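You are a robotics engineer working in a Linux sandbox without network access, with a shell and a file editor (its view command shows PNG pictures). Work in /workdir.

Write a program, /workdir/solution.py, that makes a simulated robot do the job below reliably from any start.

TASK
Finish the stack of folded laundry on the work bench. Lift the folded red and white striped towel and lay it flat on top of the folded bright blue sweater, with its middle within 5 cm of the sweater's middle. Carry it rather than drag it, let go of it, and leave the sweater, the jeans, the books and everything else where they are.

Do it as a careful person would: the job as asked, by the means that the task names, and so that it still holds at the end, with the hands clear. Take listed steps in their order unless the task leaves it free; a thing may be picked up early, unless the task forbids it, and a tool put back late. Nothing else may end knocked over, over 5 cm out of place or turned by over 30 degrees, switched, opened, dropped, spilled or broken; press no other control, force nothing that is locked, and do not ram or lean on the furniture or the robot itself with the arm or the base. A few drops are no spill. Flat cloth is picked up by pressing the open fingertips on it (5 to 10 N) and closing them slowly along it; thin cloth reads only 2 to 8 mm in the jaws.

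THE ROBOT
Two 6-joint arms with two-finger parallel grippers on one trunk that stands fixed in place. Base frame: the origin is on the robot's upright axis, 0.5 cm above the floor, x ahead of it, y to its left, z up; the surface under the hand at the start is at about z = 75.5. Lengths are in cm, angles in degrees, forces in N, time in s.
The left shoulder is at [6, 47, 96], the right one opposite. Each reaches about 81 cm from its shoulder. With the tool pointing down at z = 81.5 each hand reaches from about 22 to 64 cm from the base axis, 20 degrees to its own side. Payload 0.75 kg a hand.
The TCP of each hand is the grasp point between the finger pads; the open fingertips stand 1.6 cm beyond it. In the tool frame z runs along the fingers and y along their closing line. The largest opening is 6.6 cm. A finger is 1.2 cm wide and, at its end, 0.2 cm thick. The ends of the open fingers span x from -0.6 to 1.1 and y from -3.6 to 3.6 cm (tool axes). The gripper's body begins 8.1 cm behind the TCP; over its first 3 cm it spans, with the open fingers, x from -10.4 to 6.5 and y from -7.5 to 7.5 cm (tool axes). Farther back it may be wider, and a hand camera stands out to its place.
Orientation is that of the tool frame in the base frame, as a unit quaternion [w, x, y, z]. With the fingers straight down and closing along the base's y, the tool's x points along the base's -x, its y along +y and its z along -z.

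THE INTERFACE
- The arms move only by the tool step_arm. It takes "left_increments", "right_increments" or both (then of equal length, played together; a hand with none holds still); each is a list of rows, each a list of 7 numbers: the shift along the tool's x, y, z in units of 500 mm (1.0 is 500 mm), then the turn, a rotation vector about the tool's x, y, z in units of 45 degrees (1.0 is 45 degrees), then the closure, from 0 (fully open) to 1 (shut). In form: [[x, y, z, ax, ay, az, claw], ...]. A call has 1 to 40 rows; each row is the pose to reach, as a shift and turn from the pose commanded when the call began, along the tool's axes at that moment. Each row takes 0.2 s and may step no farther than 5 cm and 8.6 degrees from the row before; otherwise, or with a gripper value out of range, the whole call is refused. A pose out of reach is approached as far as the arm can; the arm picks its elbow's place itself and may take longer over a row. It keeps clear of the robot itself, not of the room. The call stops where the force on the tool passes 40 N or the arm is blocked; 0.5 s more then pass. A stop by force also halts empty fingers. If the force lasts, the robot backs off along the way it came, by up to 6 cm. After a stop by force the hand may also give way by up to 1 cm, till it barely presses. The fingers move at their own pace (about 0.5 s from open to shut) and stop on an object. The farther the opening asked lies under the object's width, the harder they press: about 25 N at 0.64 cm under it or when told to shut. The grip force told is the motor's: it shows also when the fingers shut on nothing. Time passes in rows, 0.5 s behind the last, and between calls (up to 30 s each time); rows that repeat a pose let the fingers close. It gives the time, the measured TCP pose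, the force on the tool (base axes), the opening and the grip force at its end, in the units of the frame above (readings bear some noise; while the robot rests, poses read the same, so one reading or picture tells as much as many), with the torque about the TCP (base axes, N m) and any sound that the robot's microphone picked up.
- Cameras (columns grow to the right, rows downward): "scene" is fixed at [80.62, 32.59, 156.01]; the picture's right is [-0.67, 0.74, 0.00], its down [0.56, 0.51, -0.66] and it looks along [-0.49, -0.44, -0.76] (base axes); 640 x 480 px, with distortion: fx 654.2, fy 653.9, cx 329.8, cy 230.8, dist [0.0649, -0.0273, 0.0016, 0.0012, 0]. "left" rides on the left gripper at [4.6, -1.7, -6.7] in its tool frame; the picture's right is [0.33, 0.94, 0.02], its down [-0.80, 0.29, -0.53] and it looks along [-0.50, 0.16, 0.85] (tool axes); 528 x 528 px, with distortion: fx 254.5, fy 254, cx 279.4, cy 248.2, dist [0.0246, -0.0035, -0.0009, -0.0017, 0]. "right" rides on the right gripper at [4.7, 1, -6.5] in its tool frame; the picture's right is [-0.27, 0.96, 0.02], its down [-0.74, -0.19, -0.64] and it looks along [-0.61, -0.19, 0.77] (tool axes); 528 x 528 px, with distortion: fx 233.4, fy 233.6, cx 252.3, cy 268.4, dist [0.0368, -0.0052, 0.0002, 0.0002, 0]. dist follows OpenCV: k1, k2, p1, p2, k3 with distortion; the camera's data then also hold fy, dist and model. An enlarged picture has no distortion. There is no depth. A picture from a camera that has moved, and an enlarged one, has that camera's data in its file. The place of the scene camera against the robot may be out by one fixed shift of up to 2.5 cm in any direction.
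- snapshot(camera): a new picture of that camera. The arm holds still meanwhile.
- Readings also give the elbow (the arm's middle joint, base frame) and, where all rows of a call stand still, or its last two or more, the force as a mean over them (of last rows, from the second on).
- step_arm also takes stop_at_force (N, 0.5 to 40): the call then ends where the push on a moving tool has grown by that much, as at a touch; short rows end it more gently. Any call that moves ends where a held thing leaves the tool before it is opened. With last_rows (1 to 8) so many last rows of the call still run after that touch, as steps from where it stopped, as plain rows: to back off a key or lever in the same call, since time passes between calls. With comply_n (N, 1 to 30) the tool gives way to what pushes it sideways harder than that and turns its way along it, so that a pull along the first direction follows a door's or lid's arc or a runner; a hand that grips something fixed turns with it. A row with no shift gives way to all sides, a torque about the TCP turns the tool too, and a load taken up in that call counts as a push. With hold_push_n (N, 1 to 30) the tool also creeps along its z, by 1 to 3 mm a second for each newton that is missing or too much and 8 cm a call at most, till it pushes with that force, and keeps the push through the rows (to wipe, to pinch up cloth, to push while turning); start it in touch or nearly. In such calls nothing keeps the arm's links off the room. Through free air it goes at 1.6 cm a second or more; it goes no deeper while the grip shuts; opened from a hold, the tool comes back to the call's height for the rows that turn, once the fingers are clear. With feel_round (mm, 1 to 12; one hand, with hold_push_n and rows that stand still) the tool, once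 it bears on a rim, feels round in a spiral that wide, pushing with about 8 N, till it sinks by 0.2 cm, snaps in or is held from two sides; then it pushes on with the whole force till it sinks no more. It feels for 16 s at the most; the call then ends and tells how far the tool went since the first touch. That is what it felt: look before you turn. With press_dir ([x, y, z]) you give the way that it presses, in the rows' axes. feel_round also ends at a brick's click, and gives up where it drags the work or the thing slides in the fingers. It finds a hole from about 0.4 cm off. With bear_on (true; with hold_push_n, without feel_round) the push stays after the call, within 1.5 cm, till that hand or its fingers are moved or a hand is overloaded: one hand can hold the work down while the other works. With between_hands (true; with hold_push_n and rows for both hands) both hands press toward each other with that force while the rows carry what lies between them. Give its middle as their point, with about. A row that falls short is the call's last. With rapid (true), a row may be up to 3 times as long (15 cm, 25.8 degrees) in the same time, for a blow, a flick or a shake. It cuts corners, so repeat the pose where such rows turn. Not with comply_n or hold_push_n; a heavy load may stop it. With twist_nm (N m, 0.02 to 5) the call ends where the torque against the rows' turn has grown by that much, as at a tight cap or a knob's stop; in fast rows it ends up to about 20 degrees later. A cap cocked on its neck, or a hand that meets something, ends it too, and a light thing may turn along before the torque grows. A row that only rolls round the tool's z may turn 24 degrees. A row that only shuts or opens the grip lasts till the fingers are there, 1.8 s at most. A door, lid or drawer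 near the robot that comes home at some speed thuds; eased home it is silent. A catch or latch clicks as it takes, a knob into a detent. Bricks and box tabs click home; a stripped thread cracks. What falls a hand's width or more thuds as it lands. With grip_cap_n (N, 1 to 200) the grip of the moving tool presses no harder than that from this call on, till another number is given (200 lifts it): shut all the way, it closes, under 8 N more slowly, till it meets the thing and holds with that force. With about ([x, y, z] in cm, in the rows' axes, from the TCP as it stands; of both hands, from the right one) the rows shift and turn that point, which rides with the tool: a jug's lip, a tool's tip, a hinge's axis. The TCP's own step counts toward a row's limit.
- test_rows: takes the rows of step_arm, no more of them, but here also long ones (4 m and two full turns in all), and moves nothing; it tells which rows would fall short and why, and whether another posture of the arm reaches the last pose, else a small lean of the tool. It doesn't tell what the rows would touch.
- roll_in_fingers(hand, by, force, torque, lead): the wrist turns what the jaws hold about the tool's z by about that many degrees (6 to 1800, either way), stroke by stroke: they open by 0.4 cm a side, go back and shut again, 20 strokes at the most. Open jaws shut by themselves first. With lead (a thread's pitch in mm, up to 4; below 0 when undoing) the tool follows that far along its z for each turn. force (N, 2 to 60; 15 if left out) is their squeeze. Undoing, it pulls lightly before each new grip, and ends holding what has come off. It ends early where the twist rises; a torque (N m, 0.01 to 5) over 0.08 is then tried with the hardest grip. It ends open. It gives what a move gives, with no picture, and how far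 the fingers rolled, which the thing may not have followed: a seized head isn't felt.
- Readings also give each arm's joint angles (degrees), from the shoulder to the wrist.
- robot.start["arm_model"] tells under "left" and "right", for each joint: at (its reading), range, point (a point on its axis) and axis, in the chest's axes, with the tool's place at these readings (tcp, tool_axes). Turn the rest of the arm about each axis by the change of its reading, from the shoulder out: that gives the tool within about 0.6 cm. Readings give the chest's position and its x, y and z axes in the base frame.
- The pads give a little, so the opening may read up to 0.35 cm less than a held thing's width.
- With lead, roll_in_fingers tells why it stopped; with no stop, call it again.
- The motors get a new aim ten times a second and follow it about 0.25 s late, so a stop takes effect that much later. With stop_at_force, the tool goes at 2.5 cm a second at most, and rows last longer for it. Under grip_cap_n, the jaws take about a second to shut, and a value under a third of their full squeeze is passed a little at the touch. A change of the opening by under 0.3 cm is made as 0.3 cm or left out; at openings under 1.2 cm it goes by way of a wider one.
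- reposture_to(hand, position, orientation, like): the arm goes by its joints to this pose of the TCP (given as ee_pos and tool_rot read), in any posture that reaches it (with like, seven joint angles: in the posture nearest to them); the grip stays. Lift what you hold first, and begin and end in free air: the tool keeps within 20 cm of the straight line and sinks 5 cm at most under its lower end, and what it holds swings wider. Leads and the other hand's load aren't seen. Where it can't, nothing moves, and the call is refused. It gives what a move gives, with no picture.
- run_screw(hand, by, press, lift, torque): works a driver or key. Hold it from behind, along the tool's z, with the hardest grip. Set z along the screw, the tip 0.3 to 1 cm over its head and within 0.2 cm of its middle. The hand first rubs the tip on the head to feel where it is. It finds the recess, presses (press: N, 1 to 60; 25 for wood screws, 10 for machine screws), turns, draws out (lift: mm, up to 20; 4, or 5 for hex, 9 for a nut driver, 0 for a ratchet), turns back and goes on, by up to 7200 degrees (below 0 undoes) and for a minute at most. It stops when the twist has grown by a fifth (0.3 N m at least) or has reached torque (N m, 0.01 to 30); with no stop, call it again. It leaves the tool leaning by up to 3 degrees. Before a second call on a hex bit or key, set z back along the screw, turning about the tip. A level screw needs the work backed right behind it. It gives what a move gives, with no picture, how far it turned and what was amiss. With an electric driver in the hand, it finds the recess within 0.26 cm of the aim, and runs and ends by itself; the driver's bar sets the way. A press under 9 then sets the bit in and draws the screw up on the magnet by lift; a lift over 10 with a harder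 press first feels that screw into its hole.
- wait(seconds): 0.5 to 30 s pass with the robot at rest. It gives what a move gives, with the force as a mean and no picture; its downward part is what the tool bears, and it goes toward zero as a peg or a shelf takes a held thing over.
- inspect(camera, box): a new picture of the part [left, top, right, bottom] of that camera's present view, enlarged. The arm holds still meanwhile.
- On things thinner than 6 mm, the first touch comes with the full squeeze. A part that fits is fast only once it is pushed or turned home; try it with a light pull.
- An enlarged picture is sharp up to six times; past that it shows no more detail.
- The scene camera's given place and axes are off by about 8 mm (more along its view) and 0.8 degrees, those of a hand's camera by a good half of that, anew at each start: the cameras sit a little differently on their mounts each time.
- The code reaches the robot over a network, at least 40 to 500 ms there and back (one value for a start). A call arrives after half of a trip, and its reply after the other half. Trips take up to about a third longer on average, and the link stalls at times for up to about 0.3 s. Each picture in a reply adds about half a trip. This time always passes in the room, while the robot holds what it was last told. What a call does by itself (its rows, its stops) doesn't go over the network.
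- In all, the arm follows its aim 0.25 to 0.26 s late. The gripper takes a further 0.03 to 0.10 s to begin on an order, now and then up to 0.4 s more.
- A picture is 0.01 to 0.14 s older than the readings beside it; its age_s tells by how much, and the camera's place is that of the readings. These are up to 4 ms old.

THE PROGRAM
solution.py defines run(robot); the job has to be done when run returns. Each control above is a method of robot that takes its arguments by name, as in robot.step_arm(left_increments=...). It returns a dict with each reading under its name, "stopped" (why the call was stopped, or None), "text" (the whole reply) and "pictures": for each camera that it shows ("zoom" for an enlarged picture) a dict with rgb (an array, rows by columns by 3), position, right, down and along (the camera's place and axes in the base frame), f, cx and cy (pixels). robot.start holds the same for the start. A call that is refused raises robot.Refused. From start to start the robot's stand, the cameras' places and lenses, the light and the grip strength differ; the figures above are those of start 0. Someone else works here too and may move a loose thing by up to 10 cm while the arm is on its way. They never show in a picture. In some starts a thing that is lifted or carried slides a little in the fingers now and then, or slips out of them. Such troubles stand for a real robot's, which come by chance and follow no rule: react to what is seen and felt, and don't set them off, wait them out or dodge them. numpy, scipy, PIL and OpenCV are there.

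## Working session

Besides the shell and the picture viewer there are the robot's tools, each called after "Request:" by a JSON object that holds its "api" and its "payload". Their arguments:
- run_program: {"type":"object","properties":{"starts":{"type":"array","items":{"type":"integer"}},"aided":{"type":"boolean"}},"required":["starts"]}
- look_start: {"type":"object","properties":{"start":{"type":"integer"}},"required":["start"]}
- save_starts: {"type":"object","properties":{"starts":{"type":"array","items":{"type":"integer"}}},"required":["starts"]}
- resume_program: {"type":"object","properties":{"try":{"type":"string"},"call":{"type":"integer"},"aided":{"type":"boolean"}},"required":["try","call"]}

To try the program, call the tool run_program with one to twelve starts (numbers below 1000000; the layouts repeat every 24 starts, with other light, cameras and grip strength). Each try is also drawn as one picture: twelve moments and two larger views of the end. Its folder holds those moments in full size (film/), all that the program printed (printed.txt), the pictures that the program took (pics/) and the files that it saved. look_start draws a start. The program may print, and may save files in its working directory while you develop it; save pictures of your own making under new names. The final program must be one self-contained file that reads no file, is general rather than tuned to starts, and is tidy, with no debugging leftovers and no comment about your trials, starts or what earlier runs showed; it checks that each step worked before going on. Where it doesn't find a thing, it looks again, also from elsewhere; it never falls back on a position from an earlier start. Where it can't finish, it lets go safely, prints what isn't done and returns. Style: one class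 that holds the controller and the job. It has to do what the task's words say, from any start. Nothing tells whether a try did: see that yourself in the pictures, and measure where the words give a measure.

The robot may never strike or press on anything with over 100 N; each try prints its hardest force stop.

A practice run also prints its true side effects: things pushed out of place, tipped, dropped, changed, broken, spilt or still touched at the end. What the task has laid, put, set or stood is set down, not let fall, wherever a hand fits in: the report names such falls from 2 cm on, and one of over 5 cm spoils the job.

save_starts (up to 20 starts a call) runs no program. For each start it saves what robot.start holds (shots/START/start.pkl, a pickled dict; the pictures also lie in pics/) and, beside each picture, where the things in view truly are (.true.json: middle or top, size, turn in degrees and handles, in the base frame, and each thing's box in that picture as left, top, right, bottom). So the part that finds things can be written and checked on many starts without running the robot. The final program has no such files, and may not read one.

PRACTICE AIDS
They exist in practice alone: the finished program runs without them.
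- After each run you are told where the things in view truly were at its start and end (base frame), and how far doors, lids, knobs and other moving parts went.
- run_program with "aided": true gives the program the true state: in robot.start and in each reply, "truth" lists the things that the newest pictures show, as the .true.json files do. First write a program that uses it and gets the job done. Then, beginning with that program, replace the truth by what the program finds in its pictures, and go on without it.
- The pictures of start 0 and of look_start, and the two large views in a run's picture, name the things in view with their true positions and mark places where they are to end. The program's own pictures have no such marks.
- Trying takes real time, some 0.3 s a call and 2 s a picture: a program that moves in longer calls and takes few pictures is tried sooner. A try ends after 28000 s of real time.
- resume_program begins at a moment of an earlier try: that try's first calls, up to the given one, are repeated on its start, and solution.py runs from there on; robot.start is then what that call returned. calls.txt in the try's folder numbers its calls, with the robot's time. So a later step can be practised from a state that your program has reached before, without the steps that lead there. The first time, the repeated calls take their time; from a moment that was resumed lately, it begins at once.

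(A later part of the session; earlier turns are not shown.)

Request:
{"api": "run_program", "payload": {"starts": [1013,1014,1015,1016,1017,1018,1019,1020,1021,1022]}}

```text
start 1013: the program crashed; ended at 33 s after 18 calls; force stops 0; side effects: tea towel is still touched; picture: runs/021_start1013/film.png
truly, at the start (base frame, cm): folded tea towel middle [50.3, -1.4, 89.7], turned -97.0 degrees; folded sweater middle [48.5, 26.0, 82.8], turned -86.0 degrees; fabric mist bottle middle [53.3, -67.3, 120.0], turned -96.0 degrees; spray trigger middle [60.3, -78.4, 107.4], turned to -0.0 degrees (shut 0.0, open 20.0); spray head middle [60.5, -82.2, 100.2], turned -100.0 degrees; bandage roll middle [55.4, -88.9, 90.9], turned -84.0 degrees; crease spray bottle middle [60.4, -82.7, 97.7], turned -100.0 degrees; boxed cassette middle [60.6, -71.7, 118.7], turned -176.0 degrees; sanitiser spray bottle middle [60.8, -89.6, 97.5], turned -106.0 degrees; spray head middle [61.6, -88.8, 100.3], turned -106.0 degrees; boxed cassette middle [62.3, -71.4, 118.7], turned -176.0 degrees; spray trigger middle [63.3, -87.4, 107.0], turned to -0.0 degrees (shut 0.0, open 20.0); folded jeans middle [48.7, 22.0, 78.4], turned -86.0 degrees; metal button middle [55.1, -96.4, 89.0], turned -86.0 degrees; book middle [50.2, -2.9, 87.4], turned 174.0 degrees; boxed cassette middle [64.1, -71.2, 118.7], turned -176.0 degrees
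truly, at the end (base frame, cm): folded tea towel middle [50.2, -2.2, 90.7], turned -98.0 degrees; folded sweater middle [48.5, 26.0, 82.8], turned -86.0 degrees; book middle [50.2, -2.9, 87.4], turned 174.0 degrees; book middle [50.2, -2.9, 84.4], turned -6.0 degrees; book middle [50.2, -2.9, 81.4], turned 174.0 degrees; book middle [50.2, -2.9, 78.4], turned -6.0 degrees; folded jeans middle [48.7, 22.0, 78.4], turned -86.0 degrees; rubber stamp middle [72.4, 5.6, 80.8], turned -33.0 degrees; fabric mist bottle middle [53.3, -67.3, 120.0], turned -96.0 degrees; spray trigger middle [60.3, -78.4, 107.4], turned to -0.0 degrees (shut 0.0, open 20.0); spray head middle [60.5, -82.2, 100.2], turned -100.0 degrees; bandage roll middle [55.4, -88.9, 90.9], turned -84.0 degrees; crease spray bottle middle [60.4, -82.7, 97.7], turned -100.0 degrees; cassette middle [55.4, -23.0, 77.3], turned -53.0 degrees; boxed cassette middle [60.6, -71.7, 118.7], turned -176.0 degrees; sanitiser spray bottle middle [60.8, -89.6, 97.5], turned -106.0 degrees
truly, parts that move: spray trigger turns from 0 (shut) to 20 (open) degrees: -0 at the start, -0 to -0 on the way, -0 at the end; spray trigger turns from 0 (shut) to 20 (open) degrees: -0 at the start, -0 to -0 on the way, -0 at the end; eject key slides from 0 (shut) to 8 (open) mm: -0 at the start, -0 to -0 on the way, -0 at the end; radio rewind key slides from 0 (shut) to 2 (open) mm: -0 at the start, -0 to -0 on the way, -0 at the end; spray trigger turns from 0 (shut) to 20 (open) degrees: -0 at the start, -0 to -0 on the way, -0 at the end
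Traceback (most recent call last):
  File "solution.py", line 859, in run
    try: job.run()
         ~~~~~~~^^
  File "solution.py", line 809, in run
    went_through = self.attempt(self.move_towel)
  File "solution.py", line 792, in attempt
    step()
    ~~~~^^
  File "solution.py", line 804, in move_towel
    self.grip_towel()
    ~~~~~~~~~~~~~~~^^
  File "solution.py", line 849, in g
    r = f(*a, **k); after(r, *a); return r
                    ~~~~~^^^^^^^
  File "solution.py", line 851, in <lambda>
    hook('grip_towel', lambda r: (p.say('GRIP', {k:np.round(v,2).tolist() for k,v in vars(r).items()}, job.camera_shift, round(job.shift_score,2)), p.say('BOXES', job.boxes), p.extra('grip', ['left'])))
                                                                                     ~~~~^^^
TypeError: vars() argument must have __dict__ attribute

start 1014: the program crashed; ended at 36 s after 18 calls; force stops 0; side effects: tea towel is still touched; picture: runs/021_start1014/film.png
truly, at the start (base frame, cm): folded tea towel middle [50.9, 8.1, 88.9], turned 2.0 degrees; folded sweater middle [48.5, 37.8, 82.0], turned -85.0 degrees; book middle [51.2, 9.1, 86.6], turned -167.0 degrees; book middle [51.2, 9.1, 83.6], turned 13.0 degrees; book middle [51.2, 9.1, 80.6], turned -167.0 degrees; folded jeans middle [48.9, 33.8, 77.6], turned -85.0 degrees; book middle [51.2, 9.1, 77.6], turned 13.0 degrees; recipe card middle [47.1, -15.1, 76.2], turned -91.0 degrees; recipe card middle [39.3, -23.4, 76.2], turned -42.0 degrees; cassette middle [60.6, -8.5, 76.5], turned -86.0 degrees; right bench drawer middle [48.4, 3.1, 64.6], slid to 0.0 (shut 0.0, open 32.0); cassette middle [60.9, -25.4, 76.5], turned -77.0 degrees; disc player play key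 middle [73.1, -9.8, 80.1], slid to -0.0 (shut 0.0, open 0.2); disc player skip key middle [73.4, -12.7, 80.1], slid to -0.0 (shut 0.0, open 0.2)
truly, at the end (base frame, cm): folded tea towel middle [51.7, 7.2, 89.8], turned 3.0 degrees; folded sweater middle [48.5, 37.8, 82.0], turned -85.0 degrees; book middle [51.2, 9.1, 86.6], turned -167.0 degrees; book middle [51.2, 9.1, 83.6], turned 13.0 degrees; book middle [51.2, 9.1, 80.6], turned -167.0 degrees; book middle [51.2, 9.1, 77.6], turned 13.0 degrees; folded jeans middle [48.9, 33.8, 77.6], turned -85.0 degrees; right bench drawer middle [48.4, 3.1, 64.6], slid to 0.0 (shut 0.0, open 32.0); recipe card middle [39.3, -23.4, 76.2], turned -42.0 degrees; cassette middle [60.6, -8.5, 76.5], turned -86.0 degrees; recipe card middle [47.1, -15.1, 76.2], turned -91.0 degrees; rubber stamp middle [79.9, 12.1, 80.0], turned -134.0 degrees; ink pad middle [80.1, 25.4, 76.9], turned -69.0 degrees; disc player play key middle [73.1, -9.8, 80.1], slid to -0.0 (shut 0.0, open 0.2); disc player open catch middle [75.7, -10.1, 80.8], slid to -0.0 (shut 0.0, open 0.6); sponge middle [76.6, 37.8, 77.7]
truly, parts that move: right bench drawer slides from 0 (shut) to 320 (open) mm: 0 at the start, 0 to 0 on the way, 0 at the end; disc player play key slides from 0 (shut) to 2 (open) mm: -0 at the start, -0 to -0 on the way, -0 at the end; disc player skip key slides from 0 (shut) to 2 (open) mm: -0 at the start, -0 to -0 on the way, -0 at the end; disc player open catch slides from 0 (shut) to 6 (open) mm: -0 at the start, -0 to -0 on the way, -0 at the end
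Traceback (most recent call last):
  File "solution.py", line 859, in run
    try: job.run()
         ~~~~~~~^^
  File "solution.py", line 809, in run
    went_through = self.attempt(self.move_towel)
  File "solution.py", line 792, in attempt
    step()
    ~~~~^^
  File "solution.py", line 804, in move_towel
    self.grip_towel()
    ~~~~~~~~~~~~~~~^^
  File "solution.py", line 849, in g
    r = f(*a, **k); after(r, *a); return r
                    ~~~~~^^^^^^^
  File "solution.py", line 851, in <lambda>
    hook('grip_towel', lambda r: (p.say('GRIP', {k:np.round(v,2).tolist() for k,v in vars(r).items()}, job.camera_shift, round(job.shift_score,2)), p.say('BOXES', job.boxes), p.extra('grip', ['left'])))
                                                                                     ~~~~^^^
TypeError: vars() argument must have __dict__ attribute

start 1015: the program crashed; ended at 32 s after 18 calls; force stops 0; side effects: tea towel is still touched; picture: runs/021_start1015/film.png
truly, at the start (base frame, cm): folded tea towel middle [54.7, -22.9, 89.6], turned 119.0 degrees; folded sweater middle [50.8, 5.9, 82.8], turned -84.0 degrees; folded jeans middle [51.2, 2.0, 78.4], turned -84.0 degrees; book middle [53.9, -23.3, 87.3], turned -173.0 degrees; book middle [53.9, -23.3, 84.3], turned 7.0 degrees; book middle [53.9, -23.3, 81.3], turned -173.0 degrees; book middle [53.9, -23.3, 78.3], turned 7.0 degrees; recipe card middle [47.7, -46.7, 76.9], turned -64.0 degrees; left bench drawer middle [45.2, 32.0, 65.3], slid to 0.0 (shut 0.0, open 32.0); cassette middle [61.7, -39.9, 77.3], turned -101.0 degrees
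truly, at the end (base frame, cm): folded tea towel middle [54.8, -23.6, 90.6], turned 118.0 degrees; folded sweater middle [50.8, 5.9, 82.8], turned -84.0 degrees; book middle [53.9, -23.5, 87.3], turned -173.0 degrees; book middle [53.9, -23.3, 84.3], turned 7.0 degrees; book middle [53.9, -23.3, 81.3], turned -173.0 degrees; book middle [53.9, -23.3, 78.3], turned 7.0 degrees; folded jeans middle [51.2, 2.0, 78.4], turned -84.0 degrees; rubber stamp middle [76.5, -22.8, 80.7], turned -131.0 degrees; cassette middle [61.7, -39.9, 77.3], turned -101.0 degrees; right bench drawer middle [51.2, -28.7, 65.3], slid to 0.0 (shut 0.0, open 32.0); recipe card middle [47.7, -46.7, 76.9], turned -64.0 degrees; disc player play key middle [76.1, -41.3, 80.9], slid to -0.0 (shut 0.0, open 0.2); disc player open catch middle [78.7, -41.6, 81.5], slid to -0.0 (shut 0.0, open 0.6); disc player skip key middle [76.4, -44.2, 80.9], slid to -0.0 (shut 0.0, open 0.2); sponge middle [80.9, 6.8, 78.4]; disc player middle [84.2, -37.0, 79.4], turned -84.0 degrees
truly, parts that move: left bench drawer slides from 0 (shut) to 320 (open) mm: 0 at the start, 0 to 0 on the way, 0 at the end; right bench drawer slides from 0 (shut) to 320 (open) mm: 0 at the start, 0 to 0 on the way, 0 at the end; disc player play key slides from 0 (shut) to 2 (open) mm: -0 at the start, -0 to -0 on the way, -0 at the end; disc player open catch slides from 0 (shut) to 6 (open) mm: -0 at the start, -0 to -0 on the way, -0 at the end; disc player skip key slides from 0 (shut) to 2 (open) mm: -0 at the start, -0 to -0 on the way, -0 at the end
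Traceback (most recent call last):
  File "solution.py", line 859, in run
    try: job.run()
         ~~~~~~~^^
  File "solution.py", line 809, in run
    went_through = self.attempt(self.move_towel)
  File "solution.py", line 792, in attempt
    step()
    ~~~~^^
  File "solution.py", line 804, in move_towel
    self.grip_towel()
    ~~~~~~~~~~~~~~~^^
  File "solution.py", line 849, in g
    r = f(*a, **k); after(r, *a); return r
                    ~~~~~^^^^^^^
  File "solution.py", line 851, in <lambda>
    hook('grip_towel', lambda r: (p.say('GRIP', {k:np.round(v,2).tolist() for k,v in vars(r).items()}, job.camera_shift, round(job.shift_score,2)), p.say('BOXES', job.boxes), p.extra('grip', ['left'])))
                                                                                     ~~~~^^^
TypeError: vars() argument must have __dict__ attribute

start 1016: the program crashed; ended at 30 s after 17 calls; force stops 0; side effects: tea towel is still touched; picture: runs/021_start1016/film.png
truly, at the start (base frame, cm): folded tea towel middle [50.5, -20.0, 89.7], turned -90.0 degrees; folded sweater middle [49.5, 9.0, 82.8], turned -84.0 degrees; folded jeans middle [49.9, 5.0, 78.3], turned -84.0 degrees; recipe card middle [40.7, -52.8, 76.9], turned -64.0 degrees; book middle [50.5, -20.0, 87.3], turned -180.0 degrees; book middle [50.5, -20.0, 84.3], turned 0.0 degrees; book middle [50.5, -20.0, 81.3], turned -180.0 degrees; recipe card middle [48.8, -48.1, 76.9], turned -57.0 degrees; book middle [50.5, -20.0, 78.3], turned 0.0 degrees; fabric mist bottle middle [58.6, -84.0, 119.9], turned -94.0 degrees
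truly, at the end (base frame, cm): folded tea towel middle [50.7, -21.0, 90.5], turned -89.0 degrees; folded sweater middle [49.5, 9.0, 82.8], turned -84.0 degrees; book middle [50.6, -20.3, 87.3], turned -179.0 degrees; book middle [50.5, -20.0, 84.3], turned 0.0 degrees; book middle [50.5, -20.0, 81.3], turned -180.0 degrees; book middle [50.5, -20.0, 78.3], turned 0.0 degrees; folded jeans middle [49.9, 5.0, 78.3], turned -84.0 degrees; right bench drawer middle [50.2, -25.7, 65.3], slid to 0.0 (shut 0.0, open 32.0); rubber stamp middle [77.9, -16.3, 80.7], turned -125.0 degrees; recipe card middle [40.7, -52.8, 76.9], turned -64.0 degrees; cassette middle [64.8, -39.1, 77.2], turned -104.0 degrees; recipe card middle [48.8, -48.1, 76.9], turned -57.0 degrees; disc player play key middle [75.2, -38.0, 80.9], slid to -0.0 (shut 0.0, open 0.2); ink pad middle [84.2, -3.5, 77.6], turned -101.0 degrees; disc player open catch middle [77.8, -38.2, 81.5], slid to -0.0 (shut 0.0, open 0.6); disc player skip key middle [75.6, -40.9, 80.9], slid to -0.0 (shut 0.0, open 0.2)
truly, parts that move: right bench drawer slides from 0 (shut) to 320 (open) mm: 0 at the start, 0 to 0 on the way, 0 at the end; disc player play key slides from 0 (shut) to 2 (open) mm: -0 at the start, -0 to -0 on the way, -0 at the end; disc player open catch slides from 0 (shut) to 6 (open) mm: -0 at the start, -0 to -0 on the way, -0 at the end; disc player skip key slides from 0 (shut) to 2 (open) mm: -0 at the start, -0 to -0 on the way, -0 at the end
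Traceback (most recent call last):
  File "solution.py", line 859, in run
    try: job.run()
         ~~~~~~~^^
  File "solution.py", line 809, in run
    went_through = self.attempt(self.move_towel)
  File "solution.py", line 792, in attempt
    step()
    ~~~~^^
  File "solution.py", line 804, in move_towel
    self.grip_towel()
    ~~~~~~~~~~~~~~~^^
  File "solution.py", line 849, in g
    r = f(*a, **k); after(r, *a); return r
                    ~~~~~^^^^^^^
  File "solution.py", line 851, in <lambda>
    hook('grip_towel', lambda r: (p.say('GRIP', {k:np.round(v,2).tolist() for k,v in vars(r).items()}, job.camera_shift, round(job.shift_score,2)), p.say('BOXES', job.boxes), p.extra('grip', ['left'])))
                                                                                     ~~~~^^^
TypeError: vars() argument must have __dict__ attribute

start 1017: the program crashed; ended at 30 s after 18 calls; force stops 0; side effects: tea towel is still touched; picture: runs/021_start1017/film.png
truly, at the start (base frame, cm): folded tea towel middle [44.4, -11.5, 88.0], turned -154.0 degrees; folded sweater middle [44.4, 18.5, 81.2], turned -87.0 degrees; book middle [45.4, -10.7, 85.7], turned -164.0 degrees; book middle [45.4, -10.7, 82.7], turned 16.0 degrees; book middle [45.4, -10.7, 79.7], turned -164.0 degrees; book middle [45.4, -10.7, 76.7], turned 16.0 degrees; folded jeans middle [44.6, 14.5, 76.8], turned -87.0 degrees; recipe card middle [42.2, -36.0, 75.3], turned -130.0 degrees; rubber stamp middle [63.3, -5.1, 79.1], turned -42.0 degrees; cassette middle [55.3, -28.8, 75.7], turned -147.0 degrees; recipe card middle [30.2, -43.1, 75.3], turned -81.0 degrees; disc player play key middle [67.1, -30.1, 79.3], slid to -0.0 (shut 0.0, open 0.2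)
truly, at the end (base frame, cm): folded tea towel middle [44.4, -12.4, 88.6], turned -155.0 degrees; folded sweater middle [44.4, 18.5, 81.2], turned -87.0 degrees; book middle [45.5, -11.0, 85.7], turned -165.0 degrees; book middle [45.4, -10.7, 82.7], turned 16.0 degrees; book middle [45.4, -10.7, 79.7], turned -164.0 degrees; book middle [45.4, -10.7, 76.7], turned 16.0 degrees; rubber stamp middle [63.3, -5.1, 79.1], turned -42.0 degrees; folded jeans middle [44.6, 14.5, 76.8], turned -87.0 degrees; right bench drawer middle [42.8, -16.1, 63.7], slid to 0.0 (shut 0.0, open 32.0); cassette middle [55.3, -28.8, 75.7], turned -147.0 degrees; ink pad middle [77.5, 3.0, 76.0], turned -99.0 degrees; recipe card middle [30.2, -43.1, 75.3], turned -81.0 degrees; sponge middle [71.2, 16.9, 76.8]; disc player play key middle [67.1, -30.1, 79.3], slid to -0.0 (shut 0.0, open 0.2); recipe card middle [42.2, -36.0, 75.3], turned -130.0 degrees; disc player open catch middle [69.6, -30.5, 79.9], slid to -0.0 (shut 0.0, open 0.6)
truly, parts that move: disc player play key slides from 0 (shut) to 2 (open) mm: -0 at the start, -0 to -0 on the way, -0 at the end; disc player open catch slides from 0 (shut) to 6 (open) mm: -0 at the start, -0 to -0 on the way, -0 at the end; disc player skip key slides from 0 (shut) to 2 (open) mm: -0 at the start, -0 to -0 on the way, -0 at the end; right bench drawer slides from 0 (shut) to 320 (open) mm: 0 at the start, 0 to 0 on the way, 0 at the end
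Traceback (most recent call last):
  File "solution.py", line 859, in run
    try: job.run()
         ~~~~~~~^^
  File "solution.py", line 809, in run
    went_through = self.attempt(self.move_towel)
  File "solution.py", line 792, in attempt
    step()
    ~~~~^^
  File "solution.py", line 804, in move_towel
    self.grip_towel()
    ~~~~~~~~~~~~~~~^^
  File "solution.py", line 849, in g
    r = f(*a, **k); after(r, *a); return r
                    ~~~~~^^^^^^^
  File "solution.py", line 851, in <lambda>
    hook('grip_towel', lambda r: (p.say('GRIP', {k:np.round(v,2).tolist() for k,v in vars(r).items()}, job.camera_shift, round(job.shift_score,2)), p.say('BOXES', job.boxes), p.extra('grip', ['left'])))
                                                                                     ~~~~^^^
TypeError: vars() argument must have __dict__ attribute

start 1018: the program crashed; ended at 30 s after 18 calls; force stops 0; side effects: tea towel is still touched; picture: runs/021_start1018/film.png
truly, at the start (base frame, cm): folded tea towel middle [47.9, -4.3, 88.4], turned -75.0 degrees; folded sweater middle [45.1, 24.3, 81.6], turned -83.0 degrees; book middle [48.4, -5.4, 86.1], turned -171.0 degrees; book middle [48.4, -5.4, 83.1], turned 9.0 degrees; book middle [48.4, -5.4, 80.1], turned -171.0 degrees; book middle [48.4, -5.4, 77.1], turned 9.0 degrees; folded jeans middle [45.6, 20.4, 77.1], turned -83.0 degrees; recipe card middle [47.0, -29.7, 75.7], turned -105.0 degrees; recipe card middle [37.0, -34.6, 75.7], turned -97.0 degrees; cassette middle [61.7, -24.6, 76.0], turned -107.0 degrees; sponge middle [72.8, 27.2, 77.2]
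truly, at the end (base frame, cm): folded tea towel middle [47.8, -5.3, 89.6], turned -75.0 degrees; folded sweater middle [45.1, 24.3, 81.6], turned -83.0 degrees; book middle [48.4, -5.4, 86.1], turned -171.0 degrees; book middle [48.4, -5.4, 83.1], turned 9.0 degrees; book middle [48.4, -5.4, 80.1], turned -171.0 degrees; book middle [48.4, -5.4, 77.1], turned 9.0 degrees; folded jeans middle [45.6, 20.4, 77.1], turned -83.0 degrees; rubber stamp middle [75.3, 3.0, 79.5], turned -43.0 degrees; right bench drawer middle [46.2, -10.3, 64.1], slid to 0.0 (shut 0.0, open 32.0); recipe card middle [37.0, -34.6, 75.7], turned -97.0 degrees; cassette middle [61.7, -24.6, 76.0], turned -107.0 degrees; disc player play key middle [71.4, -22.3, 79.7], slid to -0.0 (shut 0.0, open 0.2); recipe card middle [47.0, -29.7, 75.7], turned -105.0 degrees; sponge middle [72.8, 27.2, 77.2]; disc player open catch middle [74.0, -22.5, 80.3], slid to -0.0 (shut 0.0, open 0.6); disc player skip key middle [71.8, -25.2, 79.7], slid to -0.0 (shut 0.0, open 0.2)
truly, parts that move: disc player play key slides from 0 (shut) to 2 (open) mm: -0 at the start, -0 to -0 on the way, -0 at the end; disc player open catch slides from 0 (shut) to 6 (open) mm: -0 at the start, -0 to -0 on the way, -0 at the end; disc player skip key slides from 0 (shut) to 2 (open) mm: -0 at the start, -0 to -0 on the way, -0 at the end; right bench drawer slides from 0 (shut) to 320 (open) mm: 0 at the start, 0 to 0 on the way, 0 at the end
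Traceback (most recent call last):
  File "solution.py", line 859, in run
    try: job.run()
         ~~~~~~~^^
  File "solution.py", line 809, in run
    went_through = self.attempt(self.move_towel)
  File "solution.py", line 792, in attempt
    step()
    ~~~~^^
  File "solution.py", line 804, in move_towel
    self.grip_towel()
    ~~~~~~~~~~~~~~~^^
  File "solution.py", line 849, in g
    r = f(*a, **k); after(r, *a); return r
                    ~~~~~^^^^^^^
  File "solution.py", line 851, in <lambda>
    hook('grip_towel', lambda r: (p.say('GRIP', {k:np.round(v,2).tolist() for k,v in vars(r).items()}, job.camera_shift, round(job.shift_score,2)), p.say('BOXES', job.boxes), p.extra('grip', ['left'])))
                                                                                     ~~~~^^^
TypeError: vars() argument must have __dict__ attribute

start 1019: the program crashed; ended at 29 s after 18 calls; force stops 0; side effects: tea towel is still touched; picture: runs/021_start1019/film.png
truly, at the start (base frame, cm): folded tea towel middle [46.4, -19.7, 87.8], turned 173.0 degrees; folded sweater middle [50.8, 8.5, 81.0], turned -96.0 degrees; book middle [47.2, -20.7, 85.5], turned 173.0 degrees; folded jeans middle [50.4, 4.5, 76.6], turned -96.0 degrees; book middle [47.2, -20.7, 82.5], turned -7.0 degrees; book middle [47.2, -20.7, 79.5], turned 173.0 degrees; book middle [47.2, -20.7, 76.5], turned -7.0 degrees; recipe card middle [30.4, -46.2, 75.2], turned -99.0 degrees; recipe card middle [40.4, -46.9, 75.2], turned -113.0 degrees
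truly, at the end (base frame, cm): folded tea towel middle [46.6, -20.9, 89.2], turned 173.0 degrees; folded sweater middle [50.8, 8.5, 81.0], turned -96.0 degrees; book middle [47.2, -20.7, 85.5], turned 173.0 degrees; book middle [47.2, -20.7, 82.5], turned -7.0 degrees; book middle [47.2, -20.7, 79.5], turned 173.0 degrees; book middle [47.2, -20.7, 76.5], turned -7.0 degrees; folded jeans middle [50.4, 4.5, 76.6], turned -96.0 degrees; rubber stamp middle [68.5, -17.7, 78.9], turned -104.0 degrees; right bench drawer middle [44.2, -25.5, 63.5], slid to 0.0 (shut 0.0, open 32.0); cassette middle [55.7, -41.2, 75.5], turned -112.0 degrees; recipe card middle [30.4, -46.2, 75.2], turned -99.0 degrees; recipe card middle [40.4, -46.9, 75.2], turned -113.0 degrees; disc player play key middle [66.2, -42.8, 79.1], slid to -0.0 (shut 0.0, open 0.2); ink pad middle [83.3, -10.3, 75.8], turned -61.0 degrees; sponge middle [78.9, 3.1, 76.7]; disc player open catch middle [68.6, -43.6, 79.8], slid to -0.0 (shut 0.0, open 0.6)
truly, parts that move: right bench drawer slides from 0 (shut) to 320 (open) mm: 0 at the start, 0 to 0 on the way, 0 at the end; disc player play key slides from 0 (shut) to 2 (open) mm: -0 at the start, -0 to -0 on the way, -0 at the end; disc player open catch slides from 0 (shut) to 6 (open) mm: -0 at the start, -0 to -0 on the way, -0 at the end
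Traceback (most recent call last):
  File "solution.py", line 859, in run
    try: job.run()
         ~~~~~~~^^
  File "solution.py", line 809, in run
    went_through = self.attempt(self.move_towel)
  File "solution.py", line 792, in attempt
    step()
    ~~~~^^
  File "solution.py", line 804, in move_towel
    self.grip_towel()
    ~~~~~~~~~~~~~~~^^
  File "solution.py", line 849, in g
    r = f(*a, **k); after(r, *a); return r
                    ~~~~~^^^^^^^
  File "solution.py", line 851, in <lambda>
    hook('grip_towel', lambda r: (p.say('GRIP', {k:np.round(v,2).tolist() for k,v in vars(r).items()}, job.camera_shift, round(job.shift_score,2)), p.say('BOXES', job.boxes), p.extra('grip', ['left'])))
                                                                                     ~~~~^^^
TypeError: vars() argument must have __dict__ attribute

start 1020: the program crashed; ended at 30 s after 17 calls; force stops 0; side effects: tea towel is still touched; picture: runs/021_start1020/film.png
truly, at the start (base frame, cm): folded tea towel middle [63.3, 62.2, 88.9], turned -49.0 degrees; folded sweater middle [41.5, 80.1, 82.1], turned -40.0 degrees; book middle [62.8, 62.2, 86.6], turned -128.0 degrees; book middle [62.8, 62.2, 83.6], turned 52.0 degrees; book middle [62.8, 62.2, 80.6], turned -128.0 degrees; folded jeans middle [44.5, 77.5, 77.7], turned -40.0 degrees; book middle [62.8, 62.2, 77.6], turned 52.0 degrees
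truly, at the end (base frame, cm): folded tea towel middle [64.3, 62.0, 90.1], turned -50.0 degrees; folded sweater middle [41.5, 80.1, 82.1], turned -40.0 degrees; book middle [62.8, 62.2, 86.6], turned -127.0 degrees; book middle [62.8, 62.2, 83.6], turned 53.0 degrees; book middle [62.8, 62.2, 80.6], turned -128.0 degrees; book middle [62.8, 62.2, 77.6], turned 52.0 degrees; folded jeans middle [44.5, 77.5, 77.7], turned -40.0 degrees; rubber stamp middle [78.1, 76.8, 80.0], turned -45.0 degrees; right bench drawer middle [66.0, 55.7, 64.6], slid to 0.0 (shut 0.0, open 32.0); cassette middle [80.7, 49.8, 76.5], turned -100.0 degrees; disc player play key middle [92.6, 64.2, 80.2], slid to -0.0 (shut 0.0, open 0.2); sponge middle [59.6, 99.8, 77.7]; recipe card middle [75.0, 31.4, 76.2], turned -48.0 degrees; disc player open catch middle [94.6, 65.8, 80.8], slid to -0.0 (shut 0.0, open 0.6); disc player skip key middle [94.8, 62.3, 80.2], slid to -0.0 (shut 0.0, open 0.2); recipe card middle [86.2, 37.8, 76.2], turned -39.0 degrees
truly, parts that move: right bench drawer slides from 0 (shut) to 320 (open) mm: 0 at the start, 0 to 0 on the way, 0 at the end; disc player play key slides from 0 (shut) to 2 (open) mm: -0 at the start, -0 to -0 on the way, -0 at the end; disc player open catch slides from 0 (shut) to 6 (open) mm: -0 at the start, -0 to -0 on the way, -0 at the end; disc player skip key slides from 0 (shut) to 2 (open) mm: -0 at the start, -0 to -0 on the way, -0 at the end
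Traceback (most recent call last):
  File "solution.py", line 859, in run
    try: job.run()
         ~~~~~~~^^
  File "solution.py", line 809, in run
    went_through = self.attempt(self.move_towel)
  File "solution.py", line 792, in attempt
    step()
    ~~~~^^
  File "solution.py", line 804, in move_towel
    self.grip_towel()
    ~~~~~~~~~~~~~~~^^
  File "solution.py", line 849, in g
    r = f(*a, **k); after(r, *a); return r
                    ~~~~~^^^^^^^
  File "solution.py", line 851, in <lambda>
    hook('grip_towel', lambda r: (p.say('GRIP', {k:np.round(v,2).tolist() for k,v in vars(r).items()}, job.camera_shift, round(job.shift_score,2)), p.say('BOXES', job.boxes), p.extra('grip', ['left'])))
                                                                                     ~~~~^^^
TypeError: vars() argument must have __dict__ attribute

start 1021: the program crashed; ended at 31 s after 18 calls; force stops 0; side effects: tea towel is still touched; picture: runs/021_start1021/film.png
truly, at the start (base frame, cm): folded tea towel middle [46.5, -10.2, 88.6], turned -92.0 degrees; folded sweater middle [47.2, 16.7, 81.8], turned -92.0 degrees; crease spray bottle middle [49.3, -92.6, 96.7], turned -106.0 degrees; bandage roll middle [43.8, -98.3, 89.9], turned -90.0 degrees; eject key middle [55.0, -69.9, 90.3], slid to -0.0 (shut 0.0, open 0.8); sanitiser spray bottle middle [49.1, -99.4, 96.5], turned -112.0 degrees; radio rewind key middle [57.6, -70.8, 96.8], slid to -0.0 (shut 0.0, open 0.2); radio volume dial middle [58.6, -70.1, 102.5], turned to 0.0 degrees (shut 0.0, open 270.0); metal button middle [42.8, -105.7, 88.0], turned -92.0 degrees; folded jeans middle [47.1, 12.7, 77.4], turned -92.0 degrees; radio cassette player middle [61.6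, -78.1, 98.8], turned -92.0 degrees; radio play key middle [61.8, -70.9, 96.8], slid to -0.0 (shut 0.0, open 0.2); cassette tray middle [61.7, -74.3, 91.9], slid to 0.03 (shut 0.0, open 8.6); book middle [46.5, -10.2, 86.4], turned -2.0 degrees; radio tuning dial middle [65.0, -70.3, 102.5], turned to 0.0 degrees (shut 0.0, open 280.0); book middle [46.5, -10.2, 83.4], turned -2.0 degrees
truly, at the end (base frame, cm): folded tea towel middle [46.6, -11.4, 89.8], turned -91.0 degrees; folded sweater middle [47.2, 16.7, 81.8], turned -92.0 degrees; book middle [46.5, -10.5, 86.4], turned -1.0 degrees; book middle [46.5, -10.3, 83.4], turned -2.0 degrees; book middle [46.5, -10.3, 80.4], turned -2.0 degrees; book middle [46.5, -10.2, 77.4], turned -2.0 degrees; folded jeans middle [47.1, 12.7, 77.4], turned -92.0 degrees; fabric mist bottle middle [43.7, -76.6, 119.0], turned -102.0 degrees; rubber stamp middle [66.6, -14.7, 79.8], turned -123.0 degrees; crease spray bottle middle [49.3, -92.6, 96.7], turned -106.0 degrees; bandage roll middle [43.8, -98.3, 89.9], turned -90.0 degrees; eject key middle [55.0, -69.9, 90.3], slid to -0.0 (shut 0.0, open 0.8); boxed cassette middle [50.6, -81.6, 117.7], turned 178.0 degrees; sanitiser spray bottle middle [49.1, -99.4, 96.5], turned -112.0 degrees; radio rewind key middle [57.6, -70.8, 96.8], slid to -0.0 (shut 0.0, open 0.2); boxed cassette middle [52.4, -81.5, 117.7], turned 178.0 degrees
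truly, parts that move: eject key slides from 0 (shut) to 8 (open) mm: -0 at the start, -0 to -0 on the way, -0 at the end; radio rewind key slides from 0 (shut) to 2 (open) mm: -0 at the start, -0 to -0 on the way, -0 at the end; radio volume dial turns from 0 (shut) to 270 (open) degrees: 0 at the start, 0 to 0 on the way, 0 at the end; radio play key slides from 0 (shut) to 2 (open) mm: -0 at the start, -0 to -0 on the way, -0 at the end; cassette tray slides from 0 (shut) to 86 (open) mm: 0.3 at the start, 0.3 to 0.3 on the way, 0.3 at the end; radio tuning dial turns from 0 (shut) to 280 (open) degrees: 0 at the start, 0 to 0 on the way, 0 at the end; radio power key slides from 0 (shut) to 2 (open) mm: -0 at the start, -0 to -0 on the way, -0 at the end
Traceback (most recent call last):
  File "solution.py", line 859, in run
    try: job.run()
         ~~~~~~~^^
  File "solution.py", line 809, in run
    went_through = self.attempt(self.move_towel)
  File "solution.py", line 792, in attempt
    step()
    ~~~~^^
  File "solution.py", line 804, in move_towel
    self.grip_towel()
    ~~~~~~~~~~~~~~~^^
  File "solution.py", line 849, in g
    r = f(*a, **k); after(r, *a); return r
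                    ~~~~~^^^^^^^
  File "solution.py", line 851, in <lambda>
    hook('grip_towel', lambda r: (p.say('GRIP', {k:np.round(v,2).tolist() for k,v in vars(r).items()}, job.camera_shift, round(job.shift_score,2)), p.say('BOXES', job.boxes), p.extra('grip', ['left'])))
                                                                                     ~~~~^^^
TypeError: vars() argument must have __dict__ attribute

start 1022: the program crashed; ended at 29 s after 18 calls; force stops 0; side effects: tea towel is still touched; picture: runs/021_start1022/film.png
truly, at the start (base frame, cm): folded tea towel middle [54.2, -5.7, 89.5], turned -134.0 degrees; folded sweater middle [51.6, 19.9, 82.6], turned -84.0 degrees; crease spray bottle middle [67.4, -88.3, 97.4], turned -98.0 degrees; bandage roll middle [62.7, -94.6, 90.6], turned -82.0 degrees; sanitiser spray bottle middle [68.1, -95.1, 97.3], turned -104.0 degrees; radio cassette player middle [77.8, -72.4, 99.6], turned -84.0 degrees; anti-static spray can middle [71.9, -99.0, 91.6], turned -64.0 degrees; folded jeans middle [52.0, 15.9, 78.2], turned -84.0 degrees; recipe card middle [39.5, -40.0, 76.7], turned -88.0 degrees; book middle [68.7, -71.9, 65.5], turned -169.0 degrees; book middle [54.3, -7.0, 87.1], turned -174.0 degrees; book middle [68.7, -71.9, 64.1], turned -172.0 degrees; cassette middle [64.9, -43.1, 77.1], turned -76.0 degrees; recipe card middle [48.5, -36.6, 76.7], turned -84.0 degrees; book middle [68.7, -71.9, 62.7], turned -175.0 degrees
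truly, at the end (base frame, cm): folded tea towel middle [54.6, -6.7, 90.6], turned -135.0 degrees; folded sweater middle [51.6, 19.9, 82.6], turned -84.0 degrees; book middle [54.3, -7.0, 87.1], turned -174.0 degrees; book middle [54.3, -7.0, 84.1], turned 6.0 degrees; book middle [54.3, -7.0, 81.1], turned -174.0 degrees; book middle [54.3, -7.0, 78.1], turned 6.0 degrees; folded jeans middle [52.0, 15.9, 78.2], turned -84.0 degrees; rubber stamp middle [74.3, -9.7, 80.5], turned -29.0 degrees; crease spray bottle middle [67.4, -88.3, 97.4], turned -98.0 degrees; eject key middle [70.2, -65.1, 91.1], slid to -0.0 (shut 0.0, open 0.8); bandage roll middle [62.7, -94.6, 90.6], turned -82.0 degrees; radio rewind key middle [72.9, -65.6, 97.6], slid to -0.0 (shut 0.0, open 0.2); radio volume dial middle [73.8, -64.8, 103.3], turned to 0.0 degrees (shut 0.0, open 270.0); sanitiser spray bottle middle [68.1, -95.1, 97.3], turned -104.0 degrees; radio cassette player middle [77.8, -72.4, 99.6], turned -84.0 degrees; ink pad middle [83.6, 9.3, 77.4], turned -68.0 degrees
truly, parts that move: eject key slides from 0 (shut) to 8 (open) mm: -0 at the start, -0 to -0 on the way, -0 at the end; radio rewind key slides from 0 (shut) to 2 (open) mm: -0 at the start, -0 to -0 on the way, -0 at the end; radio volume dial turns from 0 (shut) to 270 (open) degrees: 0 at the start, 0 to 0 on the way, 0 at the end; radio play key slides from 0 (shut) to 2 (open) mm: -0 at the start, -0 to -0 on the way, -0 at the end; cassette tray slides from 0 (shut) to 86 (open) mm: 0.3 at the start, 0.3 to 0.3 on the way, 0.3 at the end
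Traceback (most recent call last):
  File "solution.py", line 859, in run
    try: job.run()
         ~~~~~~~^^
  File "solution.py", line 809, in run
    went_through = self.attempt(self.move_towel)
  File "solution.py", line 792, in attempt
    step()
    ~~~~^^
  File "solution.py", line 804, in move_towel
    self.grip_towel()
    ~~~~~~~~~~~~~~~^^
  File "solution.py", line 849, in g
    r = f(*a, **k); after(r, *a); return r
                    ~~~~~^^^^^^^
  File "solution.py", line 851, in <lambda>
    hook('grip_towel', lambda r: (p.say('GRIP', {k:np.round(v,2).tolist() for k,v in vars(r).items()}, job.camera_shift, round(job.shift_score,2)), p.say('BOXES', job.boxes), p.extra('grip', ['left'])))
                                                                                     ~~~~^^^
TypeError: vars() argument must have __dict__ attribute
```

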